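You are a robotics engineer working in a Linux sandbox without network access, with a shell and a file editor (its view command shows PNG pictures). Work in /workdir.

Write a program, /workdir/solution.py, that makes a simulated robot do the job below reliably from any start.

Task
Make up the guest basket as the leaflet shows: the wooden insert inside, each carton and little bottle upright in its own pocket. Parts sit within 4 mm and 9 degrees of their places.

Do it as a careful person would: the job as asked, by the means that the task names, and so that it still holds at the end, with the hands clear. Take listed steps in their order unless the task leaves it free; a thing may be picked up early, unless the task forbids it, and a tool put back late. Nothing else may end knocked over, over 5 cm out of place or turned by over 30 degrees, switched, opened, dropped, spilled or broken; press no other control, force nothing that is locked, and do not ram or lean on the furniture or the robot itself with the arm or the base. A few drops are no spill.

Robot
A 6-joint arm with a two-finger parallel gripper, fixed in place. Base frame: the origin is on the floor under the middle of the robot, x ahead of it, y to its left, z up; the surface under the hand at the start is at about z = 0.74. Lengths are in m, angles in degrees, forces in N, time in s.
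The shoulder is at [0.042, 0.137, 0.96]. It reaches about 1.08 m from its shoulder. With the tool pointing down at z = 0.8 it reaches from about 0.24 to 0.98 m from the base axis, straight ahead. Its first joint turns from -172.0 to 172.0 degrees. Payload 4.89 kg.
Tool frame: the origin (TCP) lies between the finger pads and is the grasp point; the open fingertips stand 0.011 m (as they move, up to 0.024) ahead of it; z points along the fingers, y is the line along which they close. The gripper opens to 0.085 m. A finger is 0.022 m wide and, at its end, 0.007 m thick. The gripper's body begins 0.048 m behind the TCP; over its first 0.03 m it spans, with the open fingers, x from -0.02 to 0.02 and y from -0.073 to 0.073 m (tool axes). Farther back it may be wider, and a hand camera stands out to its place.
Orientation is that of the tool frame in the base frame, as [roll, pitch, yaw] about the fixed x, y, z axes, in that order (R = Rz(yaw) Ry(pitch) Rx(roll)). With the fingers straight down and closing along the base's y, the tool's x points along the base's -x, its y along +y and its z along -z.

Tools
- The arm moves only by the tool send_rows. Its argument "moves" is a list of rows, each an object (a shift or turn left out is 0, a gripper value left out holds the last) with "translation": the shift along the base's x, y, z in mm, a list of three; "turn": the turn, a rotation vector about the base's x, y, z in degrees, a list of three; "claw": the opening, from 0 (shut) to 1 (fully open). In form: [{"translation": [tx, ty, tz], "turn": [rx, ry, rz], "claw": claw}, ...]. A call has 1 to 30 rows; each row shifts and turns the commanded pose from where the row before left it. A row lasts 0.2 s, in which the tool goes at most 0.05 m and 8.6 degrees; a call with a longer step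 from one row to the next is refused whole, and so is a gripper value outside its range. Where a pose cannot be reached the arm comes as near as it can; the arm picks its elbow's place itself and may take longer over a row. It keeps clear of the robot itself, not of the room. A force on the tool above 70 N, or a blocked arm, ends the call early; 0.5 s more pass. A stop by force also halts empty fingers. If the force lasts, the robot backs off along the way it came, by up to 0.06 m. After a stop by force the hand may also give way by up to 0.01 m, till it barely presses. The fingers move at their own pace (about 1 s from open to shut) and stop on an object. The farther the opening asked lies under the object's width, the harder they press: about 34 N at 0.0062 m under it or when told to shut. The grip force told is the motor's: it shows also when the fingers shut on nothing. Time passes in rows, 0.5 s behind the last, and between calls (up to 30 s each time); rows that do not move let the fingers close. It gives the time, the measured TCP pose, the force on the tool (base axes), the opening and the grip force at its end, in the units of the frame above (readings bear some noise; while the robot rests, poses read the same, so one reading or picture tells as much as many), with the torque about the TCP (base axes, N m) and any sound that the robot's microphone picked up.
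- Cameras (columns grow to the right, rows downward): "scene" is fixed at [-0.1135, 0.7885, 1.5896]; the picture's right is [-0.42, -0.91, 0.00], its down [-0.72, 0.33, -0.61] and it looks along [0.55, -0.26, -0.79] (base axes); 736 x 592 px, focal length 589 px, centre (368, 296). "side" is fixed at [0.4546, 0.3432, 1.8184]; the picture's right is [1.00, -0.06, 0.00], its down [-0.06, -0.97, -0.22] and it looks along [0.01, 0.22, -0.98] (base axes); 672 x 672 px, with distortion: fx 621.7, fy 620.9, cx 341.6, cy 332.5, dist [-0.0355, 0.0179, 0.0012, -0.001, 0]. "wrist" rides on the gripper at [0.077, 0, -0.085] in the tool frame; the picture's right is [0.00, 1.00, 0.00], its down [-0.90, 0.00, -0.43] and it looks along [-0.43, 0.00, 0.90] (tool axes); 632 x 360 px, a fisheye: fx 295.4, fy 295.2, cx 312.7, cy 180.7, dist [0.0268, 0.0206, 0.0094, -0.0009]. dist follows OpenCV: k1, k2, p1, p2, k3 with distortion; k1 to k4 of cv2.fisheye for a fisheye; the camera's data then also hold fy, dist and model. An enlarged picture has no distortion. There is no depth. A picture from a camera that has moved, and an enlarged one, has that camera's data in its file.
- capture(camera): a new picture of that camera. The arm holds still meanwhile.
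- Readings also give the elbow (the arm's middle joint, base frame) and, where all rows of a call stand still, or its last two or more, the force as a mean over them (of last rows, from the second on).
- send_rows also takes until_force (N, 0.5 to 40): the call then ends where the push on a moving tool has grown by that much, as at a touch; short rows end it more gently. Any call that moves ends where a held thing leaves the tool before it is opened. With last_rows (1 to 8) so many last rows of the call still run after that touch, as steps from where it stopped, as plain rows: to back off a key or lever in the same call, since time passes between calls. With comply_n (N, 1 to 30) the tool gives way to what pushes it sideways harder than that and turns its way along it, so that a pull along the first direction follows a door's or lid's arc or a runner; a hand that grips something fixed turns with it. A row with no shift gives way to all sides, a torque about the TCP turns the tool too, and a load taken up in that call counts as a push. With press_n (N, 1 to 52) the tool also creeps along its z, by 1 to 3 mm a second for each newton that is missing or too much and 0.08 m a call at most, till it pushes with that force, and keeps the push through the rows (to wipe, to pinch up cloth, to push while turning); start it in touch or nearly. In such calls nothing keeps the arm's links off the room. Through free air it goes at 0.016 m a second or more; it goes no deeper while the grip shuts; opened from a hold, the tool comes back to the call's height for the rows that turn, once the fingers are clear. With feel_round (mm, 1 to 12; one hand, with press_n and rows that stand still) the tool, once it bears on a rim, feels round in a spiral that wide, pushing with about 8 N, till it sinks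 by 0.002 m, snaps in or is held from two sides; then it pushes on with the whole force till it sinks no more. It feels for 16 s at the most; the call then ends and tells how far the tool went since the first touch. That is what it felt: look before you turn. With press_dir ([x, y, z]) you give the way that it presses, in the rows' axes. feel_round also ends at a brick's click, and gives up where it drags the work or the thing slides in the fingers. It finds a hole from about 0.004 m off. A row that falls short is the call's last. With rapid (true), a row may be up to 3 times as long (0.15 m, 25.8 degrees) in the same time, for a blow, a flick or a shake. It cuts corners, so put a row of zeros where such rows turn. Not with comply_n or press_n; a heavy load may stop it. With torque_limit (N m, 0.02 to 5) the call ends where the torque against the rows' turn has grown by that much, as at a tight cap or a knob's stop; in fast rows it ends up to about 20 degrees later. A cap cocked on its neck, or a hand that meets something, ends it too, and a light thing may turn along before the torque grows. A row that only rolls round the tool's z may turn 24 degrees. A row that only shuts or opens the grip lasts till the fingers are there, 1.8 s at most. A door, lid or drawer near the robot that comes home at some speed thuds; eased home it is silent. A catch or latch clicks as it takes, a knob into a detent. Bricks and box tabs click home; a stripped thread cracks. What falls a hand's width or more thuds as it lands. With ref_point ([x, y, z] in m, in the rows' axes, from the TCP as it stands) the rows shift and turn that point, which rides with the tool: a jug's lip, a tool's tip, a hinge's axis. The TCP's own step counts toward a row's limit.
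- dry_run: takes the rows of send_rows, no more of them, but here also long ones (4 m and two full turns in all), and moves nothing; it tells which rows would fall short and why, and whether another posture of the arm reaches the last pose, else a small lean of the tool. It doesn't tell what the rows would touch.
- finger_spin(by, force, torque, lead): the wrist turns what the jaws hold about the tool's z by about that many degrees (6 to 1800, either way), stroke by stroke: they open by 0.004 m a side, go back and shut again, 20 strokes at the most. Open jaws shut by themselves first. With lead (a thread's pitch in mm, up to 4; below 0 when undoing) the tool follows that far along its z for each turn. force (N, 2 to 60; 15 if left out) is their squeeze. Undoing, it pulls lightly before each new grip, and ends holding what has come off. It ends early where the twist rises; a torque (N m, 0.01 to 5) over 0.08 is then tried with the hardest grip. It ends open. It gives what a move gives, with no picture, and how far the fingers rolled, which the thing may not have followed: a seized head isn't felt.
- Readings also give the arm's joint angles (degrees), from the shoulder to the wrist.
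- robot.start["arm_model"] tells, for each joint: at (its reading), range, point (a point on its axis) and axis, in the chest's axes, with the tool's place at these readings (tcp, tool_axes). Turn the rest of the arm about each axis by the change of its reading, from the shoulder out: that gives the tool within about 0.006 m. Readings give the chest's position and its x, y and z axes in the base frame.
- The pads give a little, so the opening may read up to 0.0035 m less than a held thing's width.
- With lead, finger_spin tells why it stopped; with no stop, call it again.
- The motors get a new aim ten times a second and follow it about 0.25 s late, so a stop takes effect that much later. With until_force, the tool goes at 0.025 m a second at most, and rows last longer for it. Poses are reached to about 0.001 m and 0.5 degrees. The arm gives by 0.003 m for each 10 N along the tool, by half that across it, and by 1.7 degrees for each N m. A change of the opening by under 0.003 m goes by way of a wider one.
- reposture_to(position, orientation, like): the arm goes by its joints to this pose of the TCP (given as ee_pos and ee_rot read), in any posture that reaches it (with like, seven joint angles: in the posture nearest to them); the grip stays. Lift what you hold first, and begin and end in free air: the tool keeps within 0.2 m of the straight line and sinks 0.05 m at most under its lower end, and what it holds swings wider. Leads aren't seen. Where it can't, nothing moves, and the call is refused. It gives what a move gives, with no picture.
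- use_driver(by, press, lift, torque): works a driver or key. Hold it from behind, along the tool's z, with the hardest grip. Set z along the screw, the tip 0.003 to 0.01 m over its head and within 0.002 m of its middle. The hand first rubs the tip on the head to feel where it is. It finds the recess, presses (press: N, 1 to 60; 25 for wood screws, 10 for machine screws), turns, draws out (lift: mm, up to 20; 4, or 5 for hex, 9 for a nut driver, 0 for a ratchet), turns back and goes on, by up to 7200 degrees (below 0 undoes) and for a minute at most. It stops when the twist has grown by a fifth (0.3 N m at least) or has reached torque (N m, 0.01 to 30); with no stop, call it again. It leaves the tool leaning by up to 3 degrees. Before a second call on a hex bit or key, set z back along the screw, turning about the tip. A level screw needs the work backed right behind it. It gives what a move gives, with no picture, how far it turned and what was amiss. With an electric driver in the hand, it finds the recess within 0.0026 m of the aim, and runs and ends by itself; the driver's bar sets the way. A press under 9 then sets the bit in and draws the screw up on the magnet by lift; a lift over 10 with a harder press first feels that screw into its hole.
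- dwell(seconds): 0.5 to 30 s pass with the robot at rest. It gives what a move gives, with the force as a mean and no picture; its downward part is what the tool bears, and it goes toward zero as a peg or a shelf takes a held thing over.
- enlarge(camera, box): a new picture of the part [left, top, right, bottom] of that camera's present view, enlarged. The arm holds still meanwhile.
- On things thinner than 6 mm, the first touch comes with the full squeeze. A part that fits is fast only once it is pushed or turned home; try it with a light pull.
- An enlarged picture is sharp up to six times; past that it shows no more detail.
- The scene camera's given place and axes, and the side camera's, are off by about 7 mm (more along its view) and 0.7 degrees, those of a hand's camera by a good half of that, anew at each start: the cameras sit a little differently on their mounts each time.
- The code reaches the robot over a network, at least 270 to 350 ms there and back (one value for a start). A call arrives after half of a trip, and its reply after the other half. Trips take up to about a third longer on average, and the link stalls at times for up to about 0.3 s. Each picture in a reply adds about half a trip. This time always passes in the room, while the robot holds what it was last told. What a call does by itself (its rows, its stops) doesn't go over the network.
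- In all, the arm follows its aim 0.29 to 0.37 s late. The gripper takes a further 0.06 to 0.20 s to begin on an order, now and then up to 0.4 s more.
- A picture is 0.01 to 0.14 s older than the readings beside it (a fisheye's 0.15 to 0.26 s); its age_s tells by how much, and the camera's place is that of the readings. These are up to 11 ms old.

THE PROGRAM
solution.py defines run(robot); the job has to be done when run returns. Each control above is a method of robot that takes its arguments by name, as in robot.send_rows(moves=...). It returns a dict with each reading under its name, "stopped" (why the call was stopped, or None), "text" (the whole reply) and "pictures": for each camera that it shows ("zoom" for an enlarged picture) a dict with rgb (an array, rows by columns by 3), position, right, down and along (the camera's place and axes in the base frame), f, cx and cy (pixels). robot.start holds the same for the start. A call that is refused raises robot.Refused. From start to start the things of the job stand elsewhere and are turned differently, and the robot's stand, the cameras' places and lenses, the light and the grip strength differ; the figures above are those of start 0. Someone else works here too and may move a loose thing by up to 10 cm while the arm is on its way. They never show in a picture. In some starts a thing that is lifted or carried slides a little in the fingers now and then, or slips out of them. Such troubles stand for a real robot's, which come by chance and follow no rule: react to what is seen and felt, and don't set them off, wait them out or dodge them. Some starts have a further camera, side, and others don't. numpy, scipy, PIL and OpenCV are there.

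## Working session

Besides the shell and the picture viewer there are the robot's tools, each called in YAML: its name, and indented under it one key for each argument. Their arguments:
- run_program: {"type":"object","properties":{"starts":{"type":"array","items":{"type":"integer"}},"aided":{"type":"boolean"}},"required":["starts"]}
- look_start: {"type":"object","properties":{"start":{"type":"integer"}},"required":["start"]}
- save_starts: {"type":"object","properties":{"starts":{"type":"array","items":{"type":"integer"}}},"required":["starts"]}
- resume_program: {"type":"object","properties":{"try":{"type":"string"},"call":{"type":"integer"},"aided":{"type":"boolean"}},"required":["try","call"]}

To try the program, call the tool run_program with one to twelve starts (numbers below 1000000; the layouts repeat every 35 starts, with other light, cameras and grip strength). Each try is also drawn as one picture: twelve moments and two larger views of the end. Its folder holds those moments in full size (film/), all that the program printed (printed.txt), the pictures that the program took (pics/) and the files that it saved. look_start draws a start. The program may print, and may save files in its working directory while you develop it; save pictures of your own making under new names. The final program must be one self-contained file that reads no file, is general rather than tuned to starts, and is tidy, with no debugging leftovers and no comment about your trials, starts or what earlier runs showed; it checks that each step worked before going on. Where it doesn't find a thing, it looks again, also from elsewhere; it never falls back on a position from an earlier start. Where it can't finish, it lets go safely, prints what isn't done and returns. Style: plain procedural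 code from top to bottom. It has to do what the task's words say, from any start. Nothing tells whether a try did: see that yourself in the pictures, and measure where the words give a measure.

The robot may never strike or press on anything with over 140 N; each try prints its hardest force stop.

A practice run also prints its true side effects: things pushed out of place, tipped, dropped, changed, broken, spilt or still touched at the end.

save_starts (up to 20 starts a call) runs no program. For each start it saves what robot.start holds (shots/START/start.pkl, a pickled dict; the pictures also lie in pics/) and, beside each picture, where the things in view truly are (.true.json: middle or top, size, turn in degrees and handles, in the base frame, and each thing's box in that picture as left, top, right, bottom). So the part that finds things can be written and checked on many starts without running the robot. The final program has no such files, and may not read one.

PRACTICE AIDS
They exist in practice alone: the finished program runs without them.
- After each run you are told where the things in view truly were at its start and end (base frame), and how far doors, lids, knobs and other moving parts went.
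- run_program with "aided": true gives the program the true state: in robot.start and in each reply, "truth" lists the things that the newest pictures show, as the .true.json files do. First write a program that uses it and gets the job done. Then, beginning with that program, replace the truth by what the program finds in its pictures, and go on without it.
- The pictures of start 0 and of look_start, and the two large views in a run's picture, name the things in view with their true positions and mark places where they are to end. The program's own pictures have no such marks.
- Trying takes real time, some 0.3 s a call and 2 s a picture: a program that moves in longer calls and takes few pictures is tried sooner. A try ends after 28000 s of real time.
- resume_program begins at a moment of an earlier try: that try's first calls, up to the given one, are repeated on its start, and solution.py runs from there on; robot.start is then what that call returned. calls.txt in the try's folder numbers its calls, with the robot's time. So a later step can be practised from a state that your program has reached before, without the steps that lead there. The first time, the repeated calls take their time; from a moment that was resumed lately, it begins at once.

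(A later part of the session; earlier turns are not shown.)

```bash
cd /workdir && sed -n 700,1180p solution.py
```

```text
        ring = circle(120 if fine else 32)
        rows = flanks(ring * 104.5 + 58 * up, ring, up[None], 5.5, facets // 2 + 4)
        found = [("handle", np.vstack([rows for _, rows in found])),
                 ("cane", rows[np.hypot(rows[:, 0, 0], rows[:, 0, 1]) > 106])]
    if name == "leaflet":
        board, ring = frame(turn=(LEAFLET_SLOPE, 0, 0))[:3, :3], circle(8)
        rows = [stripe(ring * radius + (x, y, 1), up, ring) for x, y, radius in DRAWINGS]
        found = found if fine else [("print", np.vstack(rows) @ board.T)] + found
    return found


# ---------------------------------------------------------------- fitting a thing's edges to pictures

def dots(a, b):
    return np.einsum("...i,...i->...", a, b)


def grazing(rows):
    """The sine of the angle under which a flat face is too thin and too glossy to show its colour."""
    return 0.2 * (dots(rows[:, 1], rows[:, 2]) < 0.1)


def sampled(image, pixels):
    return cv2.remap(image, pixels.astype(np.float32), None, cv2.INTER_LINEAR, borderMode=cv2.BORDER_REPLICATE)


def edges_seen(name, pose, view, reach):
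    """For each point of a thing's edges that should show, the likeliest edges in the picture near it."""
    groups = edges(name, True)
    rows = np.vstack([rows for _, rows in groups]) @ pose[:3, :3].T
    group = np.concatenate([np.full(len(rows), index) for index, (_, rows) in enumerate(groups)])
    rows[:, 0] += pose[:3, 3]
    sight = camera(view)[:3, 3] - rows[:, 0]
    least = grazing(rows) / 2 * np.linalg.norm(sight, axis=1).mean()
    used, sight = (dots(sight, rows[:, 1]) > least) & (dots(sight, rows[:, 2]) <= least), unit(sight)
    used &= (np.abs(dots(sight, rows[:, 3])) < 0.97) & (np.abs(dots(sight, rows[:, 4])) < 0.96)
    expected = used.sum()
    used[used] = in_sight(view, rows[used, 0], skip=(name,))
    if used.sum() < 4:
        return None
    points, outward, along, group = rows[used, 0], rows[used, 3], rows[used, 4], group[used]
    pixels = project(view, points)
    lengths = np.linalg.norm(np.cross(sight[used], along), axis=1)
    along = unit(project(view, points + 0.1 * along) - pixels)
    across = along[:, ::-1] * (1, -1)
    across *= np.sign(dots(across, project(view, points + 0.1 * outward) - pixels))[:, None]
    local = moved(inverse(camera(view)), points)
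    scale = view["f"] / local[:, 2]

    steps = np.arange(-1, 2 * int(min(34, reach * np.median(scale) + 5)) + 2)
    steps = steps - steps.mean()
    lines = pixels[:, None] + across[:, None] * steps[:, None]
    profile = sum(sampled(view["soft"], lines + along[:, None] * side) for side in (-1.5, 0, 1.5)) / 3
    slope = np.linalg.norm(profile[:, 2:] - profile[:, :-2], axis=2)
    before, here, after = slope[:, :-2], slope[:, 1:-1], slope[:, 2:]
    offsets = steps[2:-2] + np.clip((after - before) / (2 * (2 * here - before - after) + 1e-6), -0.5, 0.5)
    contrast = here / (np.linalg.norm(profile[:, 2:-2], axis=2) + 30)
    inside, outside = np.zeros((2, *here.shape))
    for index, (colour, _) in enumerate(groups):
        mine = group == index
        inside[mine] = lookup(likeness(view, colour), lines[mine, 2:-2] - 2.5 * across[mine, None])
        outside[mine] = lookup(likeness(view, colour), lines[mine, 2:-2] + 2.5 * across[mine, None])
    weights = (here > before) & (here >= after) & (lookup(view["clear"], lines[:, 2:-2]) > 0)
    weights = weights * contrast ** 2 / (contrast ** 2 + 0.07 ** 2) * (0.12 + 0.88 * inside) * (1 - 0.65 * outside)
    best = np.argsort(-weights, axis=1)[:, :4]
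    rate = np.c_[across, -dots(across, local[:, :2]) / local[:, 2]] * scale[:, None]
    return {"points": points, "local": local, "rate": rate, "world rate": rate @ camera(view)[:3, :3].T,
            "scale": scale, "lengths": lengths, "share": [len(points) / expected],
            "source": np.full(len(points), view["source"]),
            "offsets": np.take_along_axis(offsets, best, 1), "weights": np.take_along_axis(weights, best, 1)}


def fit_edges(name, pose, views, pivot, spread, reach, calibrating=None):
    """Move a thing till its edges lie on those in the pictures. Gives the pose and the edges found there.

    The spread tells how far it may be off, along and about the pivot's axes. A camera that is being calibrated
    moves on its mount as well, within the doubt that is left about its place. Otherwise the scene camera, which
    is the coarser one, has a little play while the fit lasts.
    """
    source = calibrating or "scene"
    doubt, total, normal = np.diag([*spread, *np.zeros(6)]), np.zeros(12), np.eye(12)
    doubt[6:, 6:] = state["doubts"][source] if calibrating else SCENE_PLAY
    mount = state["mounts"][source]
    for blur in (reach, reach / 2, reach / 4, 0.3, 0):
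        seen = [found for found in (edges_seen(name, pose, view, 2 * blur) for view in views) if found]
        seen = {key: np.concatenate([found[key] for found in seen]) for key in seen[0]} if seen else None
        if not seen or not blur:
            break
        rate, arm = seen["world rate"] @ pivot[:3, :3], moved(inverse(pivot), seen["points"])
        own = -seen["rate"] * (seen["source"] == source)[:, None]
        slopes = np.c_[rate, np.radians(np.cross(arm, rate)), own, np.radians(np.cross(seen["local"], own))] @ doubt
        step = np.zeros(12)
        for width in np.geomspace(blur, blur / 2, 6):
            sigma = np.hypot(width * seen["scale"], 0.7)[:, None]
            odds = seen["weights"] * np.exp(-((seen["offsets"] - (slopes @ step)[:, None]) / sigma) ** 2 / 2)
            odds /= (odds.sum(axis=1, keepdims=True) + 0.06) * 3 * sigma ** 2
            normal = (slopes * odds.sum(axis=1)[:, None]).T @ slopes + np.eye(12)
            step = np.linalg.solve(normal, slopes.T @ (odds * seen["offsets"]).sum(axis=1) - total)
        total += step
        step = doubt @ step
        pose = pivot @ frame(step[:3], step[3:6]) @ inverse(pivot) @ pose
        state["mounts"][source] = state["mounts"][source] @ frame(step[6:9], step[9:])
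    if calibrating:
        state["doubts"][source] = doubt[6:, 6:] @ np.linalg.cholesky(np.linalg.inv(normal)[6:, 6:])
    else:
        state["mounts"][source] = mount
    return pose, seen


def support(seen):
    """The share of a thing's edges that the pictures bear out; those seen end on count for little."""
    if seen is None:
        return 0.0
    near = np.abs(seen["offsets"]) < 1 + 0.5 * seen["scale"][:, None]
    return float(np.average(np.minimum((seen["weights"] * near).max(axis=1) / 0.3, 1), weights=seen["lengths"] ** 2))


# ---------------------------------------------------------------- finding things

# How freely a thing may shift along, and turn about, three axes.
LEVEL, LOOSE = np.array([1, 1, 0, 0, 0, 1]), np.ones(6)
GRIPPED, SLIDING = np.array([1, 0.1, 1, 0.1, 1.5, 0.1]), np.array([0.1, 0.1, 1, 0.1, 1.5, 0.1])
SNUG = np.array([0.15, 0.15, 0.15, 0.1, 0.07, 0.1])
FAINT, PLAUSIBLE, CONVINCING = 0.38, 0.5, 0.66  # ratings
SHOWN = 0.35  # the share of a thing's outline that a picture must show to tell anything about it


def scores(name, poses, views):
    """How well the colours in the pictures go with each of many poses; for one alone, hidden parts are left out."""
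    inset, total = 3.0 * max(1, extent(name) / 100), 0
    for colour, rows in edges(name, False):
        points, face, beyond, outward, _ = rows.astype(np.float32).transpose(1, 0, 2)
        gain, count = np.zeros((2, len(poses)))
        for view in views:
            local = (inverse(camera(view)) @ poses).astype(np.float32)
            eyes = -np.einsum("nij,ni->nj", local[:, :3, :3], local[:, :3, 3])
            least = np.linalg.norm(eyes, axis=1)[:, None] * grazing(rows)
            owner, row = np.nonzero((eyes @ face.T - dots(points, face) > least) &
                                    (eyes @ beyond.T - dots(points, beyond) <= least))
            places = (local[:, :3, :3] @ points.T + local[:, :3, 3:])[owner, :, row]
            across = (local[:, :3, :3] @ outward.T)[owner, :, row]
            across -= places * (dots(across, places) / dots(places, places))[:, None]
            inner, outer = (pixels_of(view, places + side * unit(across)) for side in (-inset, inset))
            shown = lookup(view["clear"], inner) * (places[:, 2] > 20)
            if len(poses) == 1:
                shown = shown * in_sight(view, moved(camera(view), places), skip=(name,))
            step = lookup(view["tones"], inner) - lookup(view["tones"], outer)
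            match = lookup(likeness(view, colour), inner) * (1 - 0.4 * lookup(likeness(view, colour), outer))
            gain += np.bincount(owner, shown * match * (1 - 0.02 / (dots(step, step) + 0.025)), len(poses))
            count += np.bincount(owner, shown, len(poses))
        total += np.sqrt((gain + 1) / (count + 4))
    return (total / len(edges(name, False))) ** 2


def best_first(name, poses, views):
    marks = [scores(name, poses[first:first + 1000], views) for first in range(0, len(poses), 1000)]
    return poses[np.argsort(-np.concatenate(marks))]


def frames(shifts, turns):
    poses = np.tile(np.eye(4), (len(turns), 1, 1))
    poses[:, :3, :3] = Rotation.from_rotvec(turns, degrees=True).as_matrix()
    poses[:, :3, 3] = shifts
    return poses


def climb(name, poses, views, spread, pivot=None):
    """Improve each pose by trying others near it. Gives them best first."""
    random = np.random.default_rng(0)
    pivots = np.array([frame(middle(name, pose)) if pivot is None else pivot for pose in poses])
    for scale in np.geomspace(1, 0.25, 7):
        steps = random.normal(size=(10 * np.count_nonzero(spread), 6)) * spread * scale
        steps[0] = 0
        tried = pivots[:, None] @ frames(steps[:, :3], steps[:, 3:]) @ (np.linalg.inv(pivots) @ poses)[:, None]
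        marks = scores(name, tried.reshape(-1, 4, 4), views).reshape(len(poses), -1)
        poses = tried[np.arange(len(poses)), marks.argmax(axis=1)]
    return poses[np.argsort(-marks.max(axis=1))]


def landmarks(name):
    """The patches by which a thing is spotted: colour, middle and radius."""
    if name == "basket":
        return [("cane", np.array([0, 0, 25.0]), 100.0)]
    if name == "leaflet":
        x, y, radius = DRAWINGS[-1]
        return [("print", moved(frame(turn=(LEAFLET_SLOPE, 0, 0)), (x, y, 0)), radius)]
    return [(colour, centre[:3, 3], np.sort(half)[1:].mean()) for (_, centre, half), colour in painted(name)
            if colour not in ("white", "dark")]


def patches(view, colour, radius):
    """The directions in which a picture shows patches of this colour and size."""
    eye = camera(view)
    radius *= view["f"] * max(0.5, -eye[2, 2]) / max(80, eye[2, 3] - TABLE - 30)
    shrink = max(1, radius / 5)
    image = likeness(view, colour).astype(np.float32) * view["clear"]
    image = cv2.resize(image, None, fx=1 / shrink, fy=1 / shrink, interpolation=cv2.INTER_AREA)
    near, far = (cv2.GaussianBlur(image, (0, 0), part * radius / shrink) for part in (0.5, 1.5))
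    blobs = near - 0.8 * far
    rows, columns = np.nonzero((blobs >= cv2.dilate(blobs, np.ones((5, 5)))) & (blobs > 0.08))
    best = np.argsort(-blobs[rows, columns])[:16]
    pixels = (np.c_[columns, rows][best] + 0.5) * shrink - 0.5
    return np.c_[(pixels - view["centre"]) / view["f"], np.ones(len(best))] @ eye[:3, :3].T


def at_heights(view, ray, heights):
    eye = camera(view)[:3, 3]
    return eye + ray * ((heights - eye[2]) / min(ray[2], -1e-3))[:, None]


def mismatch(name, a, b):
    """How far two poses of a thing are apart, its symmetries aside: (mm, degrees)."""
    turn = lean(a, b) if name in BOTTLES else min(size(turn_between(a @ spin, b)) for spin in symmetries(name))
    return size(middle(name, a) - middle(name, b)), turn


def distinct(name, poses, count, within):
    """The first so many poses that are unlike each other."""
    chosen, limits = [], (within, np.degrees(1.5 * within / min(extent(name), 60)))
    for pose in poses[:40 * count]:
        if len(chosen) < count and not any(np.less(mismatch(name, pose, other), limits).all() for other in chosen):
            chosen.append(pose)
    return np.array(chosen)


def possible(name, poses):
    """Those of many poses that have a thing within reach, over the table and not inside another."""
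    _, centre, half = solids(name)[0]
    middles = (poses @ centre)[:, :3, 3]
    fine = np.hypot(middles[:, 0] - AXIS[0], middles[:, 1]) < 1400
    if name == "insert" and "basket" in world:
        fine &= depth_outside("basket", world["basket"], poses[:, :3, 3]) > -3
    if name in POCKETS:
        fine &= middles[:, 2] - np.abs(poses[:, 2, 2]) * half[2] > TABLE - 5
        for other in set(world) - {name}:
            fine &= depth_outside(other, world[other], middles) > (0 if other == "insert" else half.min() - 3)
    return poses[fine]


def level_guesses(name, views):
    """Poses, standing or lying on the table, that put one of a thing's landmarks on a like patch in a picture."""
    stances = np.array([frame((0, 0, TABLE), (0, 0, spin)) @ rest for rest in resting(name)
                        for spin in range(0, 1 if name in BOTTLES and rest[2, 2] ** 2 > 0.5 else 360,
                                          10 if extent(name) > 60 else 20)])
    found = [np.zeros((0, 4, 4))]
    if name == "insert" and "basket" in world:
        found.append(home(name) @ frames((0, 0, 0), np.outer(np.arange(0, 360, 10), (0, 0, 1))))
    for view, (colour, centre, radius) in product(views, landmarks(name)):
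        marks = stances[:, :3, :3] @ centre + stances[:, :3, 3]
        heights, level = np.unique(np.round(marks[:, 2]), return_inverse=True)
        for ray in patches(view, colour, radius):
            places, poses = at_heights(view, ray, heights), stances.copy()
            poses[:, :2, 3] += (places[level] - marks)[:, :2]
            found.append(poses[in_sight(view, places, skip=(name,))[level]])
    return np.vstack(found)


def loose_guesses(name, views):
    """Poses turned every way, with a landmark at a place where several pictures show its colour."""
    found = [np.zeros((0, 4, 4))]
    turned = frames((0, 0, 0), Rotation.random(150 if name in BOTTLES else 2500, 0).as_rotvec(degrees=True))
    for colour, centre, radius in landmarks(name):
        heights = TABLE + np.arange(8, 100 + extent(name), 6)
        places = [at_heights(view, ray, heights) for view in views for ray in patches(view, colour, radius)]
        if not places:
            continue
        places, agreed = np.vstack(places), 0
        for view in views:
            patch = moved(camera(view), circle(7) * radius / 2) - camera(view)[:3, 3]
            match = lookup(likeness(view, colour), project(view, places[:, None] + patch)).mean(axis=1)
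            agreed += np.where(in_sight(view, places, skip=(name,)), match - 0.3, 0)
        chosen, most = [], 12 if name in BOTTLES else 5
        for place in places[np.argsort(-agreed)[:300]]:
            if len(chosen) < most and all(size(place - other) > radius * 0.7 for other in chosen):
                chosen.append(place)
                found.append(frame(place) @ turned @ frame(-centre))
    return np.vstack(found)


def rated(name, pose, views, freedom, reach, pivot=None):
    """A pose fitted to the pictures, how well they bear it out and how much of the thing they show."""
    pivot = frame(middle(name, pose)) if pivot is None else pivot
    pose, seen = fit_edges(name, pose, views, pivot, freedom * reach, reach)
    share = max(seen["share"]) if seen else 0.0
    weights = (0.8, 0.2) if name == state["held"] else (0.6, 0.4)  # colours matter less where there is no mistaking it
    rating = np.dot(weights, (support(seen), scores(name, pose[None], views)[0])) * min(1, 0.6 + share)
    return {"pose": pose, "rating": rating, "share": share}


def candidates(name, views, guesses, freedom):
    """The few guesses that go best with the pictures, improved and rated."""
    rough, poses = max(5, extent(name) / 8), possible(name, guesses)
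    for _ in range(2 if freedom is LOOSE else 1):
        if not len(poses):
            return []
        poses = distinct(name, best_first(name, poses, views), 14, rough)
        poses = climb(name, poses, views, freedom * (rough, rough, rough, 8, 8, 8))
        if freedom is LOOSE and name not in BOTTLES:
            spins = frames((0, 0, 0), np.outer(np.arange(0, 360, 12), (0, 0, 1)))
            poses = best_first(name, (poses[:5, None] @ spins).reshape(-1, 4, 4), views)
        poses = possible(name, poses)
    found = [rated(name, pose, views, freedom, rough * 0.7) for pose in distinct(name, poses, 5, rough)]
    return [option for option in found if len(possible(name, option["pose"][None]))]


def is_level(name, pose):
    """Whether a thing rests flat on the table or, the insert, on the basket's floor."""
    heights = (TABLE, TABLE + BASKET_FLOOR) if name == "insert" else (TABLE,)
    return any(abs(middle(name, pose)[2] - middle(name, rest)[2] - height) < 1e-3
               for rest, height in product(resting(name), heights))


def is_seated(name, pose):
    return name in POCKETS and "insert" in world and size((pose - home(name))[:3, 3]) < 4 and lean(pose) < 9


def riders(name):
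    """The things that are in the basket or on the insert."""
    if name not in ("basket", "insert") or name not in world:
        return []
    radius = 95 if name == "basket" else 70
    return [other for other in set(world) - {"leaflet", "basket", name}
            if size(moved(inverse(world[name]), middle(other, world[other]))[:2]) < radius]


def best_of(options):
    return max(options, key=lambda option: option["rating"], default={"rating": 0})


def favoured(option, by):
    return dict(option, rating=option["rating"] + by)


def tracked(name, pose, views):
    """A thing fitted near a pose, with no more freedom than it has there."""
    if not is_seated(name, pose):
        return rated(name, pose, views, LEVEL if is_level(name, pose) else LOOSE, 4)
    leans, sway = ((0, -5.5, 5.5), 0.4) if is_long(name) else ((0,), 0)
    starts = [home(name) @ frame((0, 0, 11), (angle, 0, 0)) @ frame((0, 0, -11)) for angle in leans]
    options = [rated(name, start, views, np.array([0.3, 0.3, 0, sway, sway, 0.3]), 3, start) for start in starts]
    return favoured(best_of(options), 0.1)  # it stands in shade


def find(name, views, loosely):
    """The likeliest pose of a thing: in its pocket, flat on the table or, loosely, at any angle."""
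    options = [tracked(name, home(name), views)] if name in POCKETS and "insert" in world else []
    for guesses, freedom in [(level_guesses, LEVEL)] + [(loose_guesses, LOOSE)] * loosely:
        if best_of(option for option in options if option["share"] > SHOWN)["rating"] < CONVINCING:
            found = candidates(name, views, guesses(name, views), freedom)
            options += [favoured(option, -0.04 * (freedom is LOOSE)) for option in found]
    return best_of(option for option in options if option["share"] > SHOWN)


def observe(name, views, least=CONVINCING):
    """Measure a thing where it is thought to be, or find it elsewhere with at least this rating.

    False if it is missing. A thing whose place the pictures don't show is taken to be there still.
    """
    before = world.get(name)
    best = {"rating": 0, "share": 1} if before is None else tracked(name, before, views)
    if best["share"] < SHOWN:
        return True
    if best["rating"] < CONVINCING:
        if name == "insert" and name in riders("basket"):
            other = tracked(name, shifted(before, (home(name) - before)[:3, 3]), views)
        else:
            loosely = before is None or not (is_level(name, before) or is_seated(name, before))
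            other = find(name, views, loosely and name not in ("leaflet", "basket"))
        best = other if other["rating"] > max(least, best["rating"] + 0.08) else best
    if best["rating"] < min(least, PLAUSIBLE):
        return False
    pose = best["pose"]
    if before is not None:
        pose = min((pose @ spin for spin in symmetries(name)), key=lambda spun: size(turn_between(spun, before)))
        for other in riders(name) if name == "insert" or max(mismatch(name, pose, before)) > 3 else ():
            world[other] = pose @ inverse(before) @ world[other]
    world[name] = pose
    return True


def notice_changes(views, skip=()):
    """Measure anew what the pictures don't show quite in its old place. True if something has moved."""
    changed = False
    for name in [name for name in THINGS if name in world and name not in skip]:
        before = world[name]
        seen = tracked(name, before, views)
        if seen["share"] > 0.5 and (seen["rating"] < PLAUSIBLE or mismatch(name, before, seen["pose"])[0] > 3):
            observe(name, views)
            changed |= mismatch(name, before, world[name])[0] > 3
    return changed


def observe_grip(views, missed):
    """Find the held thing, which may have slid and pivoted in the fingers. True if it clearly hasn't.

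    The pictures tell some directions poorly, so of the poses that suit them the least changed one counts.
    A change is likelier once the thing has missed its place.
    """
    name, tool = state["held"], state["tool"]
    gripped, pivot = tool @ state["grips"][-1], tool @ frame((0, 0, fingertip(state["opening"]) - 12))
    pivot = pivot @ frame(turn=(0, heading((-tool[2, 2], -tool[2, 0])), 0))  # its z points down, the way things slide

    def changed(start, freedom):
        option = rated(name, start, views, freedom, 3, pivot)
        change = inverse(pivot) @ option["pose"] @ inverse(gripped) @ pivot
        odds = 0.02 + size(change[:3, 3] / (50, 50, 400)) + size(turn_between(frame(), change)) / 300
        return favoured(option, -min(0.2, odds * (0.8 if missed else 1.5)))

    def tried(*steps):
        steps = np.array(list(product(*steps)), float)
        poses = pivot @ frames(steps[:, :3], steps[:, 3:]) @ inverse(pivot) @ gripped
        return distinct(name, best_first(name, poses, views), 4, 3)

    options = [rated(name, tool @ grip, views, SNUG, 2, pivot) for grip in state["grips"][::-1]]
    starts = tried([0], [0], range(0, 15, 2), [0], range(-14, 15), [0])
    options += [changed(start, SLIDING) for start in (gripped, *starts)]
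    if missed or best_of(options)["rating"] < CONVINCING:
        starts = tried(range(-12, 13, 6), [0], range(-6, 19, 6), [0], range(-80, 81, 4), [0])
        starts = climb(name, starts, views, np.array([2, 0, 2, 0, 2, 0]), pivot)
        options += [changed(start, GRIPPED) for start in starts]
    if best_of(options)["rating"] < PLAUSIBLE:
        lengthwise = np.outer(np.arange(-130, 131, 3), UP)  # it may have been moved just before it was gripped
        starts = distinct(name, best_first(name, gripped @ frames(lengthwise, 0 * lengthwise), views), 2, 6)
        starts = np.array([*starts, *(option["pose"] for option in options)])
        starts = climb(name, starts, views, np.array([3, 2, 3, 12, 6, 12]), pivot)
        options += [changed(start, LOOSE) for start in starts[:3]]
    best = best_of(options)
    if best["rating"] >= FAINT:
        state["grip"] = inverse(tool) @ best["pose"]
        if best is not options[0]:
            state["grips"] = [state["grips"][0], state["grip"]]
    return best is options[0] and best["rating"] >= CONVINCING


def calibrate(views, names, reach, doubt=None):
    """Correct one camera's place: the hand's by the way things move between views, the other by where they are."""
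    source = views[0]["source"]
    riding, state["doubts"][source] = source == "wrist", MOUNT_DOUBTS[source] if doubt is None else doubt
    for name in names:
        if name in world and is_level(name, world[name]):
            pivot = frame(middle(name, world[name]))
            pose = fit_edges(name, world[name], views, pivot, LEVEL * (5 if riding else 0.2), reach, source)[0]
            world[name] = pose if riding else world[name]


def calibrate_scene(view):
    """Find the scene camera's place from the things that the hand's camera has found."""
    shifts = []
    for name in {"basket", "insert", *CARTONS} & set(world):
        grid = np.array(list(product(range(-40, 41, 5), range(-40, 41, 5), [0])), float)
        shifts.append(scores(name, frames(grid, 0 * grid) @ world[name], [view]))
    if shifts:
        state["mounts"]["scene"] = shifted(state["mounts"]["scene"], -grid[np.sum(shifts, axis=0).argmax()])
    for reach in (8, 3):
        calibrate([view], ["insert", "basket", *CARTONS, *BOTTLES], reach)


# ---------------------------------------------------------------- choosing a grasp

PICK_PLAYS, PLACE_PLAYS = (13, 7, 4.5), (8, 3.5)  # how much wider than a thing the fingers may stand
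STAND_OFF = 30.0  # the length of the last, slow stretch to a grasp
DEAD_END = 25.0  # the cost of a stop on the table from which a thing can't go straight home
weighed = {}  # how the hand fits at the poses tried since the things were last seen
failures = []  # the tool's poses at which a thing could not be taken or put


@lru_cache(None)
def grasps(name):
    """Ways to hold a thing: (cost, width, the tool's pose in the thing's frame), cheapest first."""
    if name == "insert":
        sides = [(0, 19.0, frame((0, 12, 0), (0, 0, spin))) for spin in range(0, 360, 15)]
        levels, reaches = [(0, 55)], [(0, 9), (0.5, 6)]
    elif name in BOTTLES:
        sides = [(0, 23.6, frame())]
        levels, reaches = [(0, 46), (1, 36), (2, 26)], [(0, 9), (0.3, 5), (1, 1)]
    else:
        _, width, depth, height = CARTONS[name]
        offsets = (0,) if is_long(name) else (0, -7, 7, -14, 14)
        sides = [(abs(x) / 20, depth, frame((x, 0, 0))) for x in offsets] + [(1, width, frame(turn=(0, 0, 90)))]
        levels = [(0, height - 10), (0.5, height - 22), (2, height / 2)]
        if is_long(name):
```

```bash
cd /workdir && sed -n 1180,1741p solution.py
```

```text
        if is_long(name):
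            levels = [(0, height - 22), (0.3, height - 36), (0.6, height - 50), (1, height - 10), (2, height / 2)]
        reaches = [(0, 9), (0.3, 6), (0.6, 1.5), (0.8, -1.8)]
    found = []
    for side_cost, width, side in sides:
        for tilt in (0, 15, 30, 45, 60, 75, 90, 135, -15, -30, -45, -90):
            for level_cost, level in levels:
                for reach_cost, reach in reaches:
                    grasp = side @ frame((0, 0, level), (0, -tilt, 0)) @ DOWN @ frame((0, 0, reach - fingertip(width)))
                    found.append((side_cost + level_cost + reach_cost + abs(tilt) / 20 + (tilt < 0), width, grasp))
    return sorted(found, key=lambda way: way[0])


@lru_cache(None)
def skewed(name):
    """The same ways turned a little off the thing's faces, for when the arm can't line up with those."""
    return [(cost + 2, width + 1, frame(grasp[:3, 3], (0, 0, skew)) @ frame(-grasp[:3, 3]) @ grasp)
            for cost, width, grasp in grasps(name) for skew in (-10, 10)]


@lru_cache(None)
def pinches(name):
    """Ways to hold a thing by any two opposite sides and from any direction, for when it lies awkwardly."""
    kind, centre, half = solids(name)[0]
    random, found = np.random.default_rng(0), []
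    for axis, turn in ((1, (0, 0, 0)), (0, (0, 0, 90)), (2, (90, 0, 0))):
        face = (half - 4) * (1 - np.eye(3)[axis]) * ((0.7, 0.7, 0) if kind == "rod" and axis == 2 else
                                                    (0, 0, 1) if kind == "rod" else 1)
        for _ in range(2400 // len(symmetries(name)) if half[axis] < 38 else 0):
            contact, aside, reach = random.uniform(-face, face), random.uniform(-6, 6), random.uniform(3, 12)
            grasp = centre @ frame(contact, turn) @ frame(turn=(0, random.uniform(0, 360), 0))
            found.append((size(contact) / 20 + abs(aside) / 6 + 6 / reach, 2 * half[axis],
                          grasp @ frame((aside, 0, reach - fingertip(2 * half[axis])))))
    return sorted(found, key=lambda way: way[0])


@lru_cache(None)
def symmetries(name):
    period = 360 if name in ("insert", "leaflet") else 15 if name in BOTTLES else 180
    return [frame(turn=(0, 0, spin)) for spin in range(0, 360, period)]


def hand_fit(name, pose, tool, width, plays, slack=0.0):
    """How well the hand gets to a thing at this pose, with what opening and which way back; None if it can't.

    Slack lets a move that is under way go on with a little less room than it was planned with.
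    """
    if tool[2, 2] > -0.45 + slack / 10 or not reachable(tool, 3 * slack) or not reachable(raised(tool, 110), 3 * slack):
        return None
    angles, least = joints(tool), 0.7 - slack
    strain = abs(angles[5]) / 150 + max(0, 35 - angles[2]) / 20 + max(0, abs(angles[4] - 90) - 45) / 15
    strain += sum(3 * max(0, 1 - size((tool - other)[:3, 3]) / 20 - size(turn_between(tool, other)) / 30)
                  for other in failures)
    for rank, play in enumerate(plays):
        points, margins = robot_points(tool, width + play, width)
        if (points[:, 2] - margins).min() < TABLE + 1.2 - 3 * slack or gap_to(name, pose, points, margins) < least:
            return None
        room = gap(points, margins, skip=(name,))
        for slanted, back in enumerate((UP, -tool[:3, 2]) if room > least + 0.3 else ()):
            shifts = np.vstack([np.outer((0.25, 0.55, 1), back * STAND_OFF), back * STAND_OFF + np.outer((22, 50), UP)])
            swept = (points[::2] + shifts[:, None]).reshape(-1, 3), np.tile(margins[::2], len(shifts))
            if min(gap_to(name, pose, *swept), gap(*swept, skip=(name,))) > least:
                return {"cost": strain + rank ** 2 + max(0, 9 - room) / 3 + 2 * slanted, "tool": tool, "pose": pose,
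                        "opening": width + play, "back": back * STAND_OFF, "roll": angles[5]}
    return None


def hand_fits(name, pose, way, plays, slack=0.0):
    """The fits of one way of holding a thing at this pose, over the thing's symmetries."""
    _, width, grasp = way
    key = (pose.tobytes(), grasp.tobytes(), plays, slack)
    if key not in weighed:
        fits = [hand_fit(name, pose @ spin, pose @ spin @ grasp, width, plays, slack) for spin in symmetries(name)]
        weighed[key] = [fit for fit in fits if fit]
    return weighed[key]


def plan_move(name, start, goals, ways, limit=np.inf):
    """The best of the ways to take a thing from its start to one of the goals, given as (cost, pose)."""
    best = None
    for way, (goal_cost, goal) in product(ways, goals):
        if way[0] + goal_cost >= limit:
            continue
        places = hand_fits(name, goal, way, PLACE_PLAYS)
        for pick, place in product(places and hand_fits(name, start, way, PICK_PLAYS), places):
            cost = way[0] + goal_cost + pick["cost"] + place["cost"] + abs(pick["roll"] - place["roll"]) / 300
            if cost < limit:
                limit = cost
                best = dict(pick, name=name, width=way[1], grasp=inverse(start) @ pick["tool"], goal=goal, cost=cost)
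    return best


def plan_place(goals):
    """How best to set the held thing down at one of the goals, as it sits in the fingers now."""
    weighed.clear()
    way = (0, state["width"], inverse(state["grip"]))
    places = []
    for (cost, goal), slack in product(goals, (0, 1)):
        for place in hand_fits(state["held"], goal, way, PLACE_PLAYS, slack):
            turned = size(turn_between(state["tool"], place["tool"])) > 8
            places.append(dict(place, goal=goal, cost=place["cost"] + cost + 3 * slack + turned))
    return min(places, key=lambda place: place["cost"], default=None)


def home(name):
    if name == "insert":
        return raised(world["basket"], BASKET_FLOOR)
    return world["insert"] @ frame((*POCKETS[name], POCKET_FLOOR))


def home_goals(name):
    """The poses in which a thing may be set down in its place, as far as nothing is in their way."""
    pose = home(name)
    goals = [(0, pose)]
    if name == "insert":
        away = unit(pose[:3, 3] * (1, 1, 0))
        goals = [(2 * (1 - goal[:3, 1] @ away), goal) for goal in (pose, pose @ frame(turn=(0, 0, 180)))]
    if is_long(name):
        # Leant outward within its pocket's play, a long carton leaves room for a finger beside its neighbour.
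        outward = np.sign(POCKETS[name][0])
        goals.append((1.5, pose @ frame((0, 0, 11), (0, 3.5 * outward, 0)) @ frame((0, 0, -10))))
    skip = [name, "insert", "basket"] + (riders(name) if name == "insert" else [])
    return [(cost, goal) for cost, goal in goals
            if all(gap(moved(raised(goal, height), hull(name)), skip=skip) > 1 for height in (0, 40, 80))]


def resting(name):
    """The ways in which a thing can rest on a level surface, with its middle over the origin."""
    if name not in POCKETS:
        return [frame()]
    half = solids(name)[0][2]
    poses = [frame(), frame((0, half[2], half[1]), (90, 0, 0))]
    if name in CARTONS:
        poses.append(frame((-half[2], 0, half[0]), (0, 90, 0)))
    return poses + [frame((0, 0, 2 * half[2]), (180, 0, 0))]


def free_spots(name, here):
    """Places on the table, among those where things stood, that are roomy and in easy reach."""
    border = cv2.convexHull(np.array(state["ground"], np.float32))
    low, high = border.min(axis=(0, 1)), border.max(axis=(0, 1))
    grid = product(np.arange(low[0], high[0], 30), np.arange(low[1], high[1], 30))
    spots = np.array([(x, y, TABLE + 30) for x, y in grid if 420 < np.hypot(x - AXIS[0], y) < 830
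                      and cv2.pointPolygonTest(border, (float(x), float(y)), False) >= 0]).reshape(-1, 3)
    rooms = np.min([depth_outside(other, pose, spots) for other, pose in world.items() if other != name], axis=0)
    rooms -= min(extent(name), 80)
    chosen = []
    for index in np.argsort(np.linalg.norm(spots - here, axis=1) / 4 - np.minimum(rooms, 100)):
        if rooms[index] > 15 and all(size(spots[index] - other) > 80 for other in chosen):
            chosen.append(spots[index])
    return [spot - 30 * UP for spot in chosen[:5]]


def stops(name, spot):
    """The poses in which a thing can rest at a spot, each with the cost of taking it home from there."""
    goals, homes = [], home_goals(name) if {"basket", "insert"} <= {*world, name} else []
    for rest in resting(name)[1:3] if is_long(name) else resting(name):
        for spin in range(0, 1 if name in BOTTLES and rest[2, 2] ** 2 > 0.5 else 360, 30):
            goal = frame(spot, (0, 0, heading(spot - AXIS) + spin)) @ rest
            if gap(moved(goal, hull(name)), skip=(name,)) > 15:
                onward = plan_move(name, goal, homes, grasps(name), 13)
                goals.append((onward["cost"] if onward else DEAD_END, goal))
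    return goals


def plan_detour(name, needed):
    """A move to a free spot: one from which the thing can go home or, if it is needed anyway, any."""
    start = world[name]
    for kind in (grasps, pinches, skewed):
        ways = [way for way in kind(name) if hand_fits(name, start, way, PICK_PLAYS)]
        for spot in free_spots(name, middle(name, start)) if ways else []:
            goals = stops(name, spot)
            plan = (needed or any(cost < DEAD_END for cost, _ in goals)) and plan_move(name, start, goals, ways)
            if plan:
                return dict(plan, homeward=False)
    return None


def plan_next(name, due):
    """The next move for a thing: home if that is due and can be done, else to a better place on the table."""
    weighed.clear()
    plan = due and plan_move(name, world[name], home_goals(name), grasps(name))
    return dict(plan, homeward=True) if plan else plan_detour(name, not due or name in riders("basket"))


def plan_clearing(name, due):
    """A move that takes another thing out of this one's way."""
    places = np.array([middle(name, world[name]), middle(name, home(name))])
    others = [other for other in POCKETS if other in world and other != name]
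    for other in sorted(others, key=lambda other: depth_outside(other, world[other], places).min())[:4]:
        pose = world.pop(other)
        helps = plan_next(name, due)
        world[other] = pose
        weighed.clear()
        plan = helps and plan_detour(other, True)
        if plan:
            return plan
    return None


# ---------------------------------------------------------------- looking round

# Where the hand's camera stands to look the table over: swing and reach about the robot, elevation and roll.
SURVEY = [(-30, 560, 74, -50), (-18, 440, 50, 0), (-2, 560, 74, 60),
          (6, 440, 48, 0), (22, 560, 74, -60), (30, 440, 52, 0)]


def ball(centre, radius):
    return centre + radius * np.vstack([np.eye(3), -np.eye(3)])


def both_views(*points):
    return [wrist_view(), scene_view(np.vstack(points))]


def outline(name):
    return ball(middle(name, world[name]), extent(name))


def survey():
    """Pictures from the hand's camera all across what the scene camera looks at; each time from other places."""
    eye, along = state["mounts"]["scene"][:3, 3], state["mounts"]["scene"][:3, 2]
    centre = heading(eye + along * (TABLE - eye[2]) / along[2] - AXIS) + (0, 14, -14)[state["surveys"] % 3]
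    state["surveys"] += 1
    views, order = [], 1 if wrapped(heading(state["tool"][:3, 3] - AXIS) - centre) < 0 else -1
    for swing, out, elevation, roll in SURVEY[::order]:
        place = moved(frame((AXIS[0], 0, TABLE), (0, 0, centre + swing)), (out, 0, 540))
        if travel(aimed(place, centre + swing, elevation, roll=roll)):
            views.append(wrist_view())
    return views


def take_stock():
    """Find all things, and from them the true places of both cameras."""
    overview, views = scene_view(), []
    while not {"basket", "insert"} <= set(world) and state["surveys"] < 3:
        views = views[-6:] + survey()
        for name in ("leaflet", "basket", "insert") if views else ():
            observe(name, views, PLAUSIBLE if name == "insert" else 0.35)
            calibrate(views, THINGS[:2], 5)
    if not views:
        return
    for name in ["leaflet", *THINGS]:
        observe(name, views, PLAUSIBLE)
    calibrate(views, THINGS, 2)
    for name in THINGS:
        observe(name, views, PLAUSIBLE)
    calibrate_scene(overview)
    if "leaflet" not in world:
        observe("leaflet", views + [overview], PLAUSIBLE)
    state["ground"] = [middle(name, world[name])[:2] for name in THINGS if name in world]


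def forget(name):
    if not riders(name):
        lost[name] = middle(name, world.pop(name))


def look_round(place):
    """Pictures of the table round a place, from three sides."""
    points = np.append(place[:2], TABLE + 35) + np.vstack([circle(8) * 110, circle(4) * 50])
    views = look(points, 420, look(points, 420)) + [scene_view(ball(points.mean(axis=0), 190))]
    notice_changes(views)
    return views


def search(name):
    """Look for a missing thing round where it was last, and then all over the table."""
    views = look_round(lost.pop(name)) if name in lost else []
    if not (views and observe(name, views)):
        views = views + survey() + [scene_view()]
        notice_changes(views)
        observe(name, views, PLAUSIBLE)


def gauge():
    """Measure the insert in the basket from close by and three sides, which also settles both cameras' places."""
    points = moved(world["insert"], np.vstack([circle(8) * 70 + INSERT_TOP * UP, [(-107, 0, 77), (107, 0, 77)]]))
    views = look(points, 230, look(points, 230, look(points, 230)))
    overview = scene_view(points)
    if views and observe("insert", views):
        calibrate(views, ["insert"], 3, 2 * state["doubts"]["wrist"])
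        calibrate([overview], ["insert"], 2, SCENE_PLAY)
    observe("basket", views + [overview])


def inspect():
    """Look into the basket from two sides, and measure everything in it anew."""
    if not {"basket", "insert"} <= set(world):
        return
    points = np.array([middle(name, home(name)) + 12 * UP for name in POCKETS] +
                      [moved(home(name), (0, 0, CARTONS[name][3])) for name in CARTONS])
    views = look(points, 430, look(points, 430))
    views.append(scene_view(np.vstack([points, outline("insert")])))
    for name in THINGS:
        if name in world and not observe(name, views):
            forget(name)


# ---------------------------------------------------------------- taking and putting

# The aim of each try at a place: along the finger pads, where a held thing's foot is least certain, and across them.
NUDGES = np.array([(0, 0), (0, 0), (1.3, 0), (-1.3, 0), (0, 1), (0, -1)])


def in_place(name):
    """Whether a thing was last seen in its place, with a little of the allowance to spare."""
    if not {name, "basket", "insert"} <= set(world):
        return False
    pose, goal = world[name], home(name)
    if name == "insert":
        turn = min(size(turn_between(pose, goal @ spin)) for spin in symmetries("basket"))
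        return size((pose - goal)[:3, 3]) < 3.8 and turn < 8
    return bool(np.less(mismatch(name, pose, goal), (3.6, 7.5)).all())


def way_out(back):
    """The first stretch with a thing just taken off the table: the given one, unless it would catch under another."""
    points, margins = moving_points(state["tool"])

    def room(by):
        shifts = np.vstack([by / 2, by + np.outer((0, 15, 30, 45, 60), UP)])
        return min(1, gap((points + shifts[:, None]).reshape(-1, 3), np.tile(margins, len(shifts))))

    return max([back, *(circle(12) * 28 + 10 * UP)], key=room)


def take(plan):
    """Look at a thing from above and again from close by, then grip it. True if it is in the hand."""
    name, width, planned = plan["name"], plan["width"], world[plan["name"]]
    placed = in_place(name)
    if not travel(raised(shifted(plan["tool"], plan["back"]), 100 if is_long(name) else 65), plan["opening"]):
        failures.append(plan["tool"])
        return False
    for close in (False, True):
        views = both_views(outline(name))
        if not observe(name, views):
            forget(name)
            return False
        if not close and notice_changes(views, skip=(name,)):
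            return False
        tool = world[name] @ plan["grasp"]
        shift, turn = size(middle(name, world[name]) - middle(name, planned)), size(turn_between(world[name], planned))
        fit = hand_fit(name, world[name], tool, width, (plan["opening"] - width,), slack=0.6)
        if fit is None or shift > 8 or turn > 8 or in_place(name) != placed:
            return False
        over = shifted(tool, fit["back"])
        free = follow([[over], [tool]], step=5, until_force=6) if close else feel(over, 6, step=10)
        if not free:
            break
    if free:
        set_fingers(0)
        if -4.5 < state["opening"] - width < 2:
            inside = name in riders("basket")
            lost.update({rider: middle(rider, world.pop(rider)) for rider in riders(name)})
            del world[name]
            # The pads centre the thing and square it up; along them it sits as the hand happened to arrive.
            off = inverse(state["tool"]) @ tool
            grip = frame(off[:3, 3] * (1, 0, 1), turn_between(frame(), off) * (0, 1, 0)) @ inverse(plan["grasp"])
            state.update(held=name, grip=grip, grips=[grip], width=width)
            withdraw(fit["back"] if inside else way_out(fit["back"]))
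            return state["held"] is not None
        set_fingers(plan["opening"])
    withdraw(fit["back"])
    failures.append(tool)
    forget(name)
    return False


def show_held():
    """Hold the thing where the scene camera sees it from the side, and measure there how it sits in the fingers."""
    name, now, options = state["held"], state["tool"], []
    here = middle(name, now @ state["grip"])
    for spot, turn in product(free_spots(name, here), range(0, 360, 30)):
        tool = frame(spot, (0, 0, turn)) @ frame(-here) @ now
        tool = raised(tool, CARRY + 10 - load_at(tool)[:, 2].min())
        if reachable(tool) and underside(tool) > CARRY - 20 and gap(*moving_points(tool)) > 15:
            shown = in_sight(preview("scene", tool), load_at(tool), skip=(name,)).mean()
            side_on = abs(unit((state["mounts"]["scene"] - tool)[:3, 3]) @ tool[:3, 1])
            effort = np.abs(joints(tool) - joints(now)).max() / 600
            options.append((effort - shown * (0.6 + side_on), len(options), tool))
    for _, _, tool in sorted(options)[:4]:
        if state["held"] and travel(tool) and state["held"]:
            observe_grip(both_views(load_at(tool)), True)
            state["grips"] = state["grips"][-1:]
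            return


def measure_held(base, missed, doubtful):
    """Look at the held thing, and at what it is to go into; at that from elsewhere too if it is in doubt.

    False if the thing may have slid and only the hand's camera sees it, which can't well tell how far.
    """
    name, points = state["held"], load_at(state["tool"])
    views = both_views(points, *([outline(base)] if base else []))
    shown = in_sight(views[1], points, skip=(name,)).mean() > SHOWN
    steady = observe_grip(views, missed)
    if not steady:
        read(state["robot"].dwell(seconds=0.5))
    if base and state["held"]:
        if missed and base == "insert":
            observe("basket", views)
        hidden = tracked(base, world[base], views)["share"] < SHOWN
        if hidden:
            basket = tracked("basket", world["basket"], views)
            doubtful |= basket["rating"] < PLAUSIBLE or mismatch("basket", basket["pose"], world["basket"])[0] > 4
        if doubtful and hidden or not observe(base, views):
            observe(base, look_round(middle(base, world[base])))
    return shown or steady and not missed


def lower(goals, base, mouth):
    """Bring the held thing over a goal and down till it stands there, looking after each move.

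    Goals gives the goals as they are now; the mouth is the height over them at which the thing may first touch.
    Gives the hand's fit at the goal, or None if the thing didn't get there.
    """
    misses, shows, entry = 0, 0, mouth + 7
    for turn in range(4 * len(NUDGES)):
        place = state["held"] and plan_place(goals())
        if not place:
            return None
        tool, foot, pose = place["tool"], state["grip"][:3, 3], state["tool"] @ state["grip"]
        height = (pose - place["pose"])[2, 3]
        off = max(size((pose - place["pose"])[:2, 3]), size(turn_between(state["tool"], tool)))
        if not turn or off > 15 or height < entry + 8 and off > 3.5:
            free = travel(raised(tool, CARRY - place["pose"][2, 3]))
        elif height > entry + 8:
            follow([[raised(tool, height)]], step=20)
            free = feel(raised(tool, entry), 4)
        else:
            if size(turn_between(state["tool"], tool)) > 0.8:
                follow([[raised(tool, entry)]], step=20)
            # The hand keeps its turn from here on, so that the thing's foot goes just where it is sent.
            along = unit(np.cross(tool[:3, 1], UP))
            goal = place["pose"][:3, 3] + NUDGES[misses] @ [along, np.cross(along, UP)]
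            down = shifted(state["aim"], goal - state["tool"][:3, :3] @ foot - state["aim"][:3, 3])
            follow([[raised(down, entry)]], step=20)
            touched = not feel(raised(down, -3.5), 4, step=3 if base == "insert" else 5)
            short = moved(state["tool"], foot)[2] - goal[2]
            if state["held"] and short < 6 and (touched or not base):
                return place
            free = False
        if not state["held"]:
            return None
        if not free:
            misses += 1
            withdraw(entry * UP)
        if misses == len(NUDGES) or not state["held"]:
            failures.append(tool)
            return None
        if not measure_held(base, not free, not free and misses == 2) and state["held"] and shows <= misses / 2:
            shows += 1
            show_held()
    return None


def let_go(place):
    """Open the hand, draw it back and see where the thing stands."""
    name, state["held"] = state["held"], None
    world[name] = place["pose"]
    set_fingers(place["opening"])
    withdraw(place["back"])
    travel(raised(state["aim"], 70))
    views = both_views(outline(name))
    if is_seated(name, world[name]):
        observe("insert", views)
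    if not observe(name, views):
        forget(name)


def set_aside(stop):
    """Set the held thing down on the table: at the given stop, if any, or else at a free spot."""
    name = state["held"]
    here = middle(name, state["tool"] @ state["grip"])
    for spot in [None] * (stop is not None) + free_spots(name, here):
        if not state["held"]:
            return
        weighed.clear()
        goals = [(0, stop)] if spot is None else stops(name, spot)
        place = plan_place(goals)
        place = place and lower(lambda chosen=place["goal"]: [(0, chosen)], None, 3.0)
        if place:
            let_go(place)
    if state["held"]:
        for spot in free_spots(name, here):
            if travel(shifted(state["tool"], (spot - middle(name, state["tool"] @ state["grip"])) * (1, 1, 0))):
                break
        feel(raised(state["tool"], TABLE - 15 - underside(state["tool"])), 4)
        lost[name], state["held"] = state["tool"][:3, 3], None
        set_fingers(state["width"] + 8)
        withdraw(60 * UP)


def put(plan):
    """Put the held thing in its place or, if that isn't planned or fails, on the table."""
    name = plan["name"]
    base, mouth = ("basket", 62.0) if name == "insert" else ("insert", INSERT_TOP - POCKET_FLOOR)
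    place = plan["homeward"] and lower(lambda: home_goals(name), base, mouth)
    if place:
        let_go(place)
    elif state["held"]:
        set_aside(None if plan["homeward"] else plan["goal"])
        if plan["homeward"] and name != "insert":
            inspect()


# ---------------------------------------------------------------- the job

MOST_TRIES = 14  # for each thing


def next_thing(tries):
    """The thing to see to next and whether its step is due; None when nothing more can be done."""
    step = next((step for step in STEPS if not all(map(in_place, step))), [])
    due = [name for name in step if not in_place(name)]
    missing = [name for name in THINGS if name not in world and (name in lost or name in THINGS[:2] + due)]
    strays = [name for name in POCKETS if name in riders("basket") and not in_place(name)]
    if any(tries[name] >= MOST_TRIES and name not in world for name in THINGS[:2]):
        return None
    waiting = [name for name in missing + strays + sorted(due, key=lambda name: name != state["last"])
               if tries[name] < MOST_TRIES]
    return (waiting[0], waiting[0] in due) if waiting else None


def work(tries):
    """Go through the leaflet's steps in their order, finding again what was dropped or moved."""
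    while chosen := next_thing(tries):
        name, due = chosen
        state["last"], settled = name, in_place("insert")
        if name not in world:
            search(name)
            tries[name] += 0.5 if name in world else MOST_TRIES / 4
        elif not (plan := plan_next(name, due) or plan_clearing(name, due)):
            forget(name)
            tries[name] += MOST_TRIES / 4
        elif take(plan):
            put(plan)
            tries[name] += 1
        else:
            tries[name] += 0.5
        if in_place("insert") and not settled:
            gauge()
        elif settled and not in_place("insert"):
            inspect()


def run(robot):
    """Find everything, then work and check until the basket is made up or nothing more can be done."""
    pictures = robot.start["pictures"]
    state.update(robot=robot, held=None, last=None, surveys=0, doubts={}, casts={"wrist": [], "scene": []})
    read(robot.start)
    state.update(aim=state["tool"], arrivals=5)
    mount = inverse(state["tool"]) @ given_pose(pictures["wrist"])
    state["mounts"] = {"wrist": shifted(mount, MOUNT[:3, 3] - mount[:3, 3]), "scene": given_pose(pictures["scene"])}
    take_stock()
    tries = dict.fromkeys(THINGS, 0)
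    while "ground" in state and next_thing(tries):
        work(tries)
        inspect()
    undone = [name for name in sum(STEPS, []) if not in_place(name)]
    print("Not in place: " + ", ".join(undone) if undone else "The guest basket is made up.")
```

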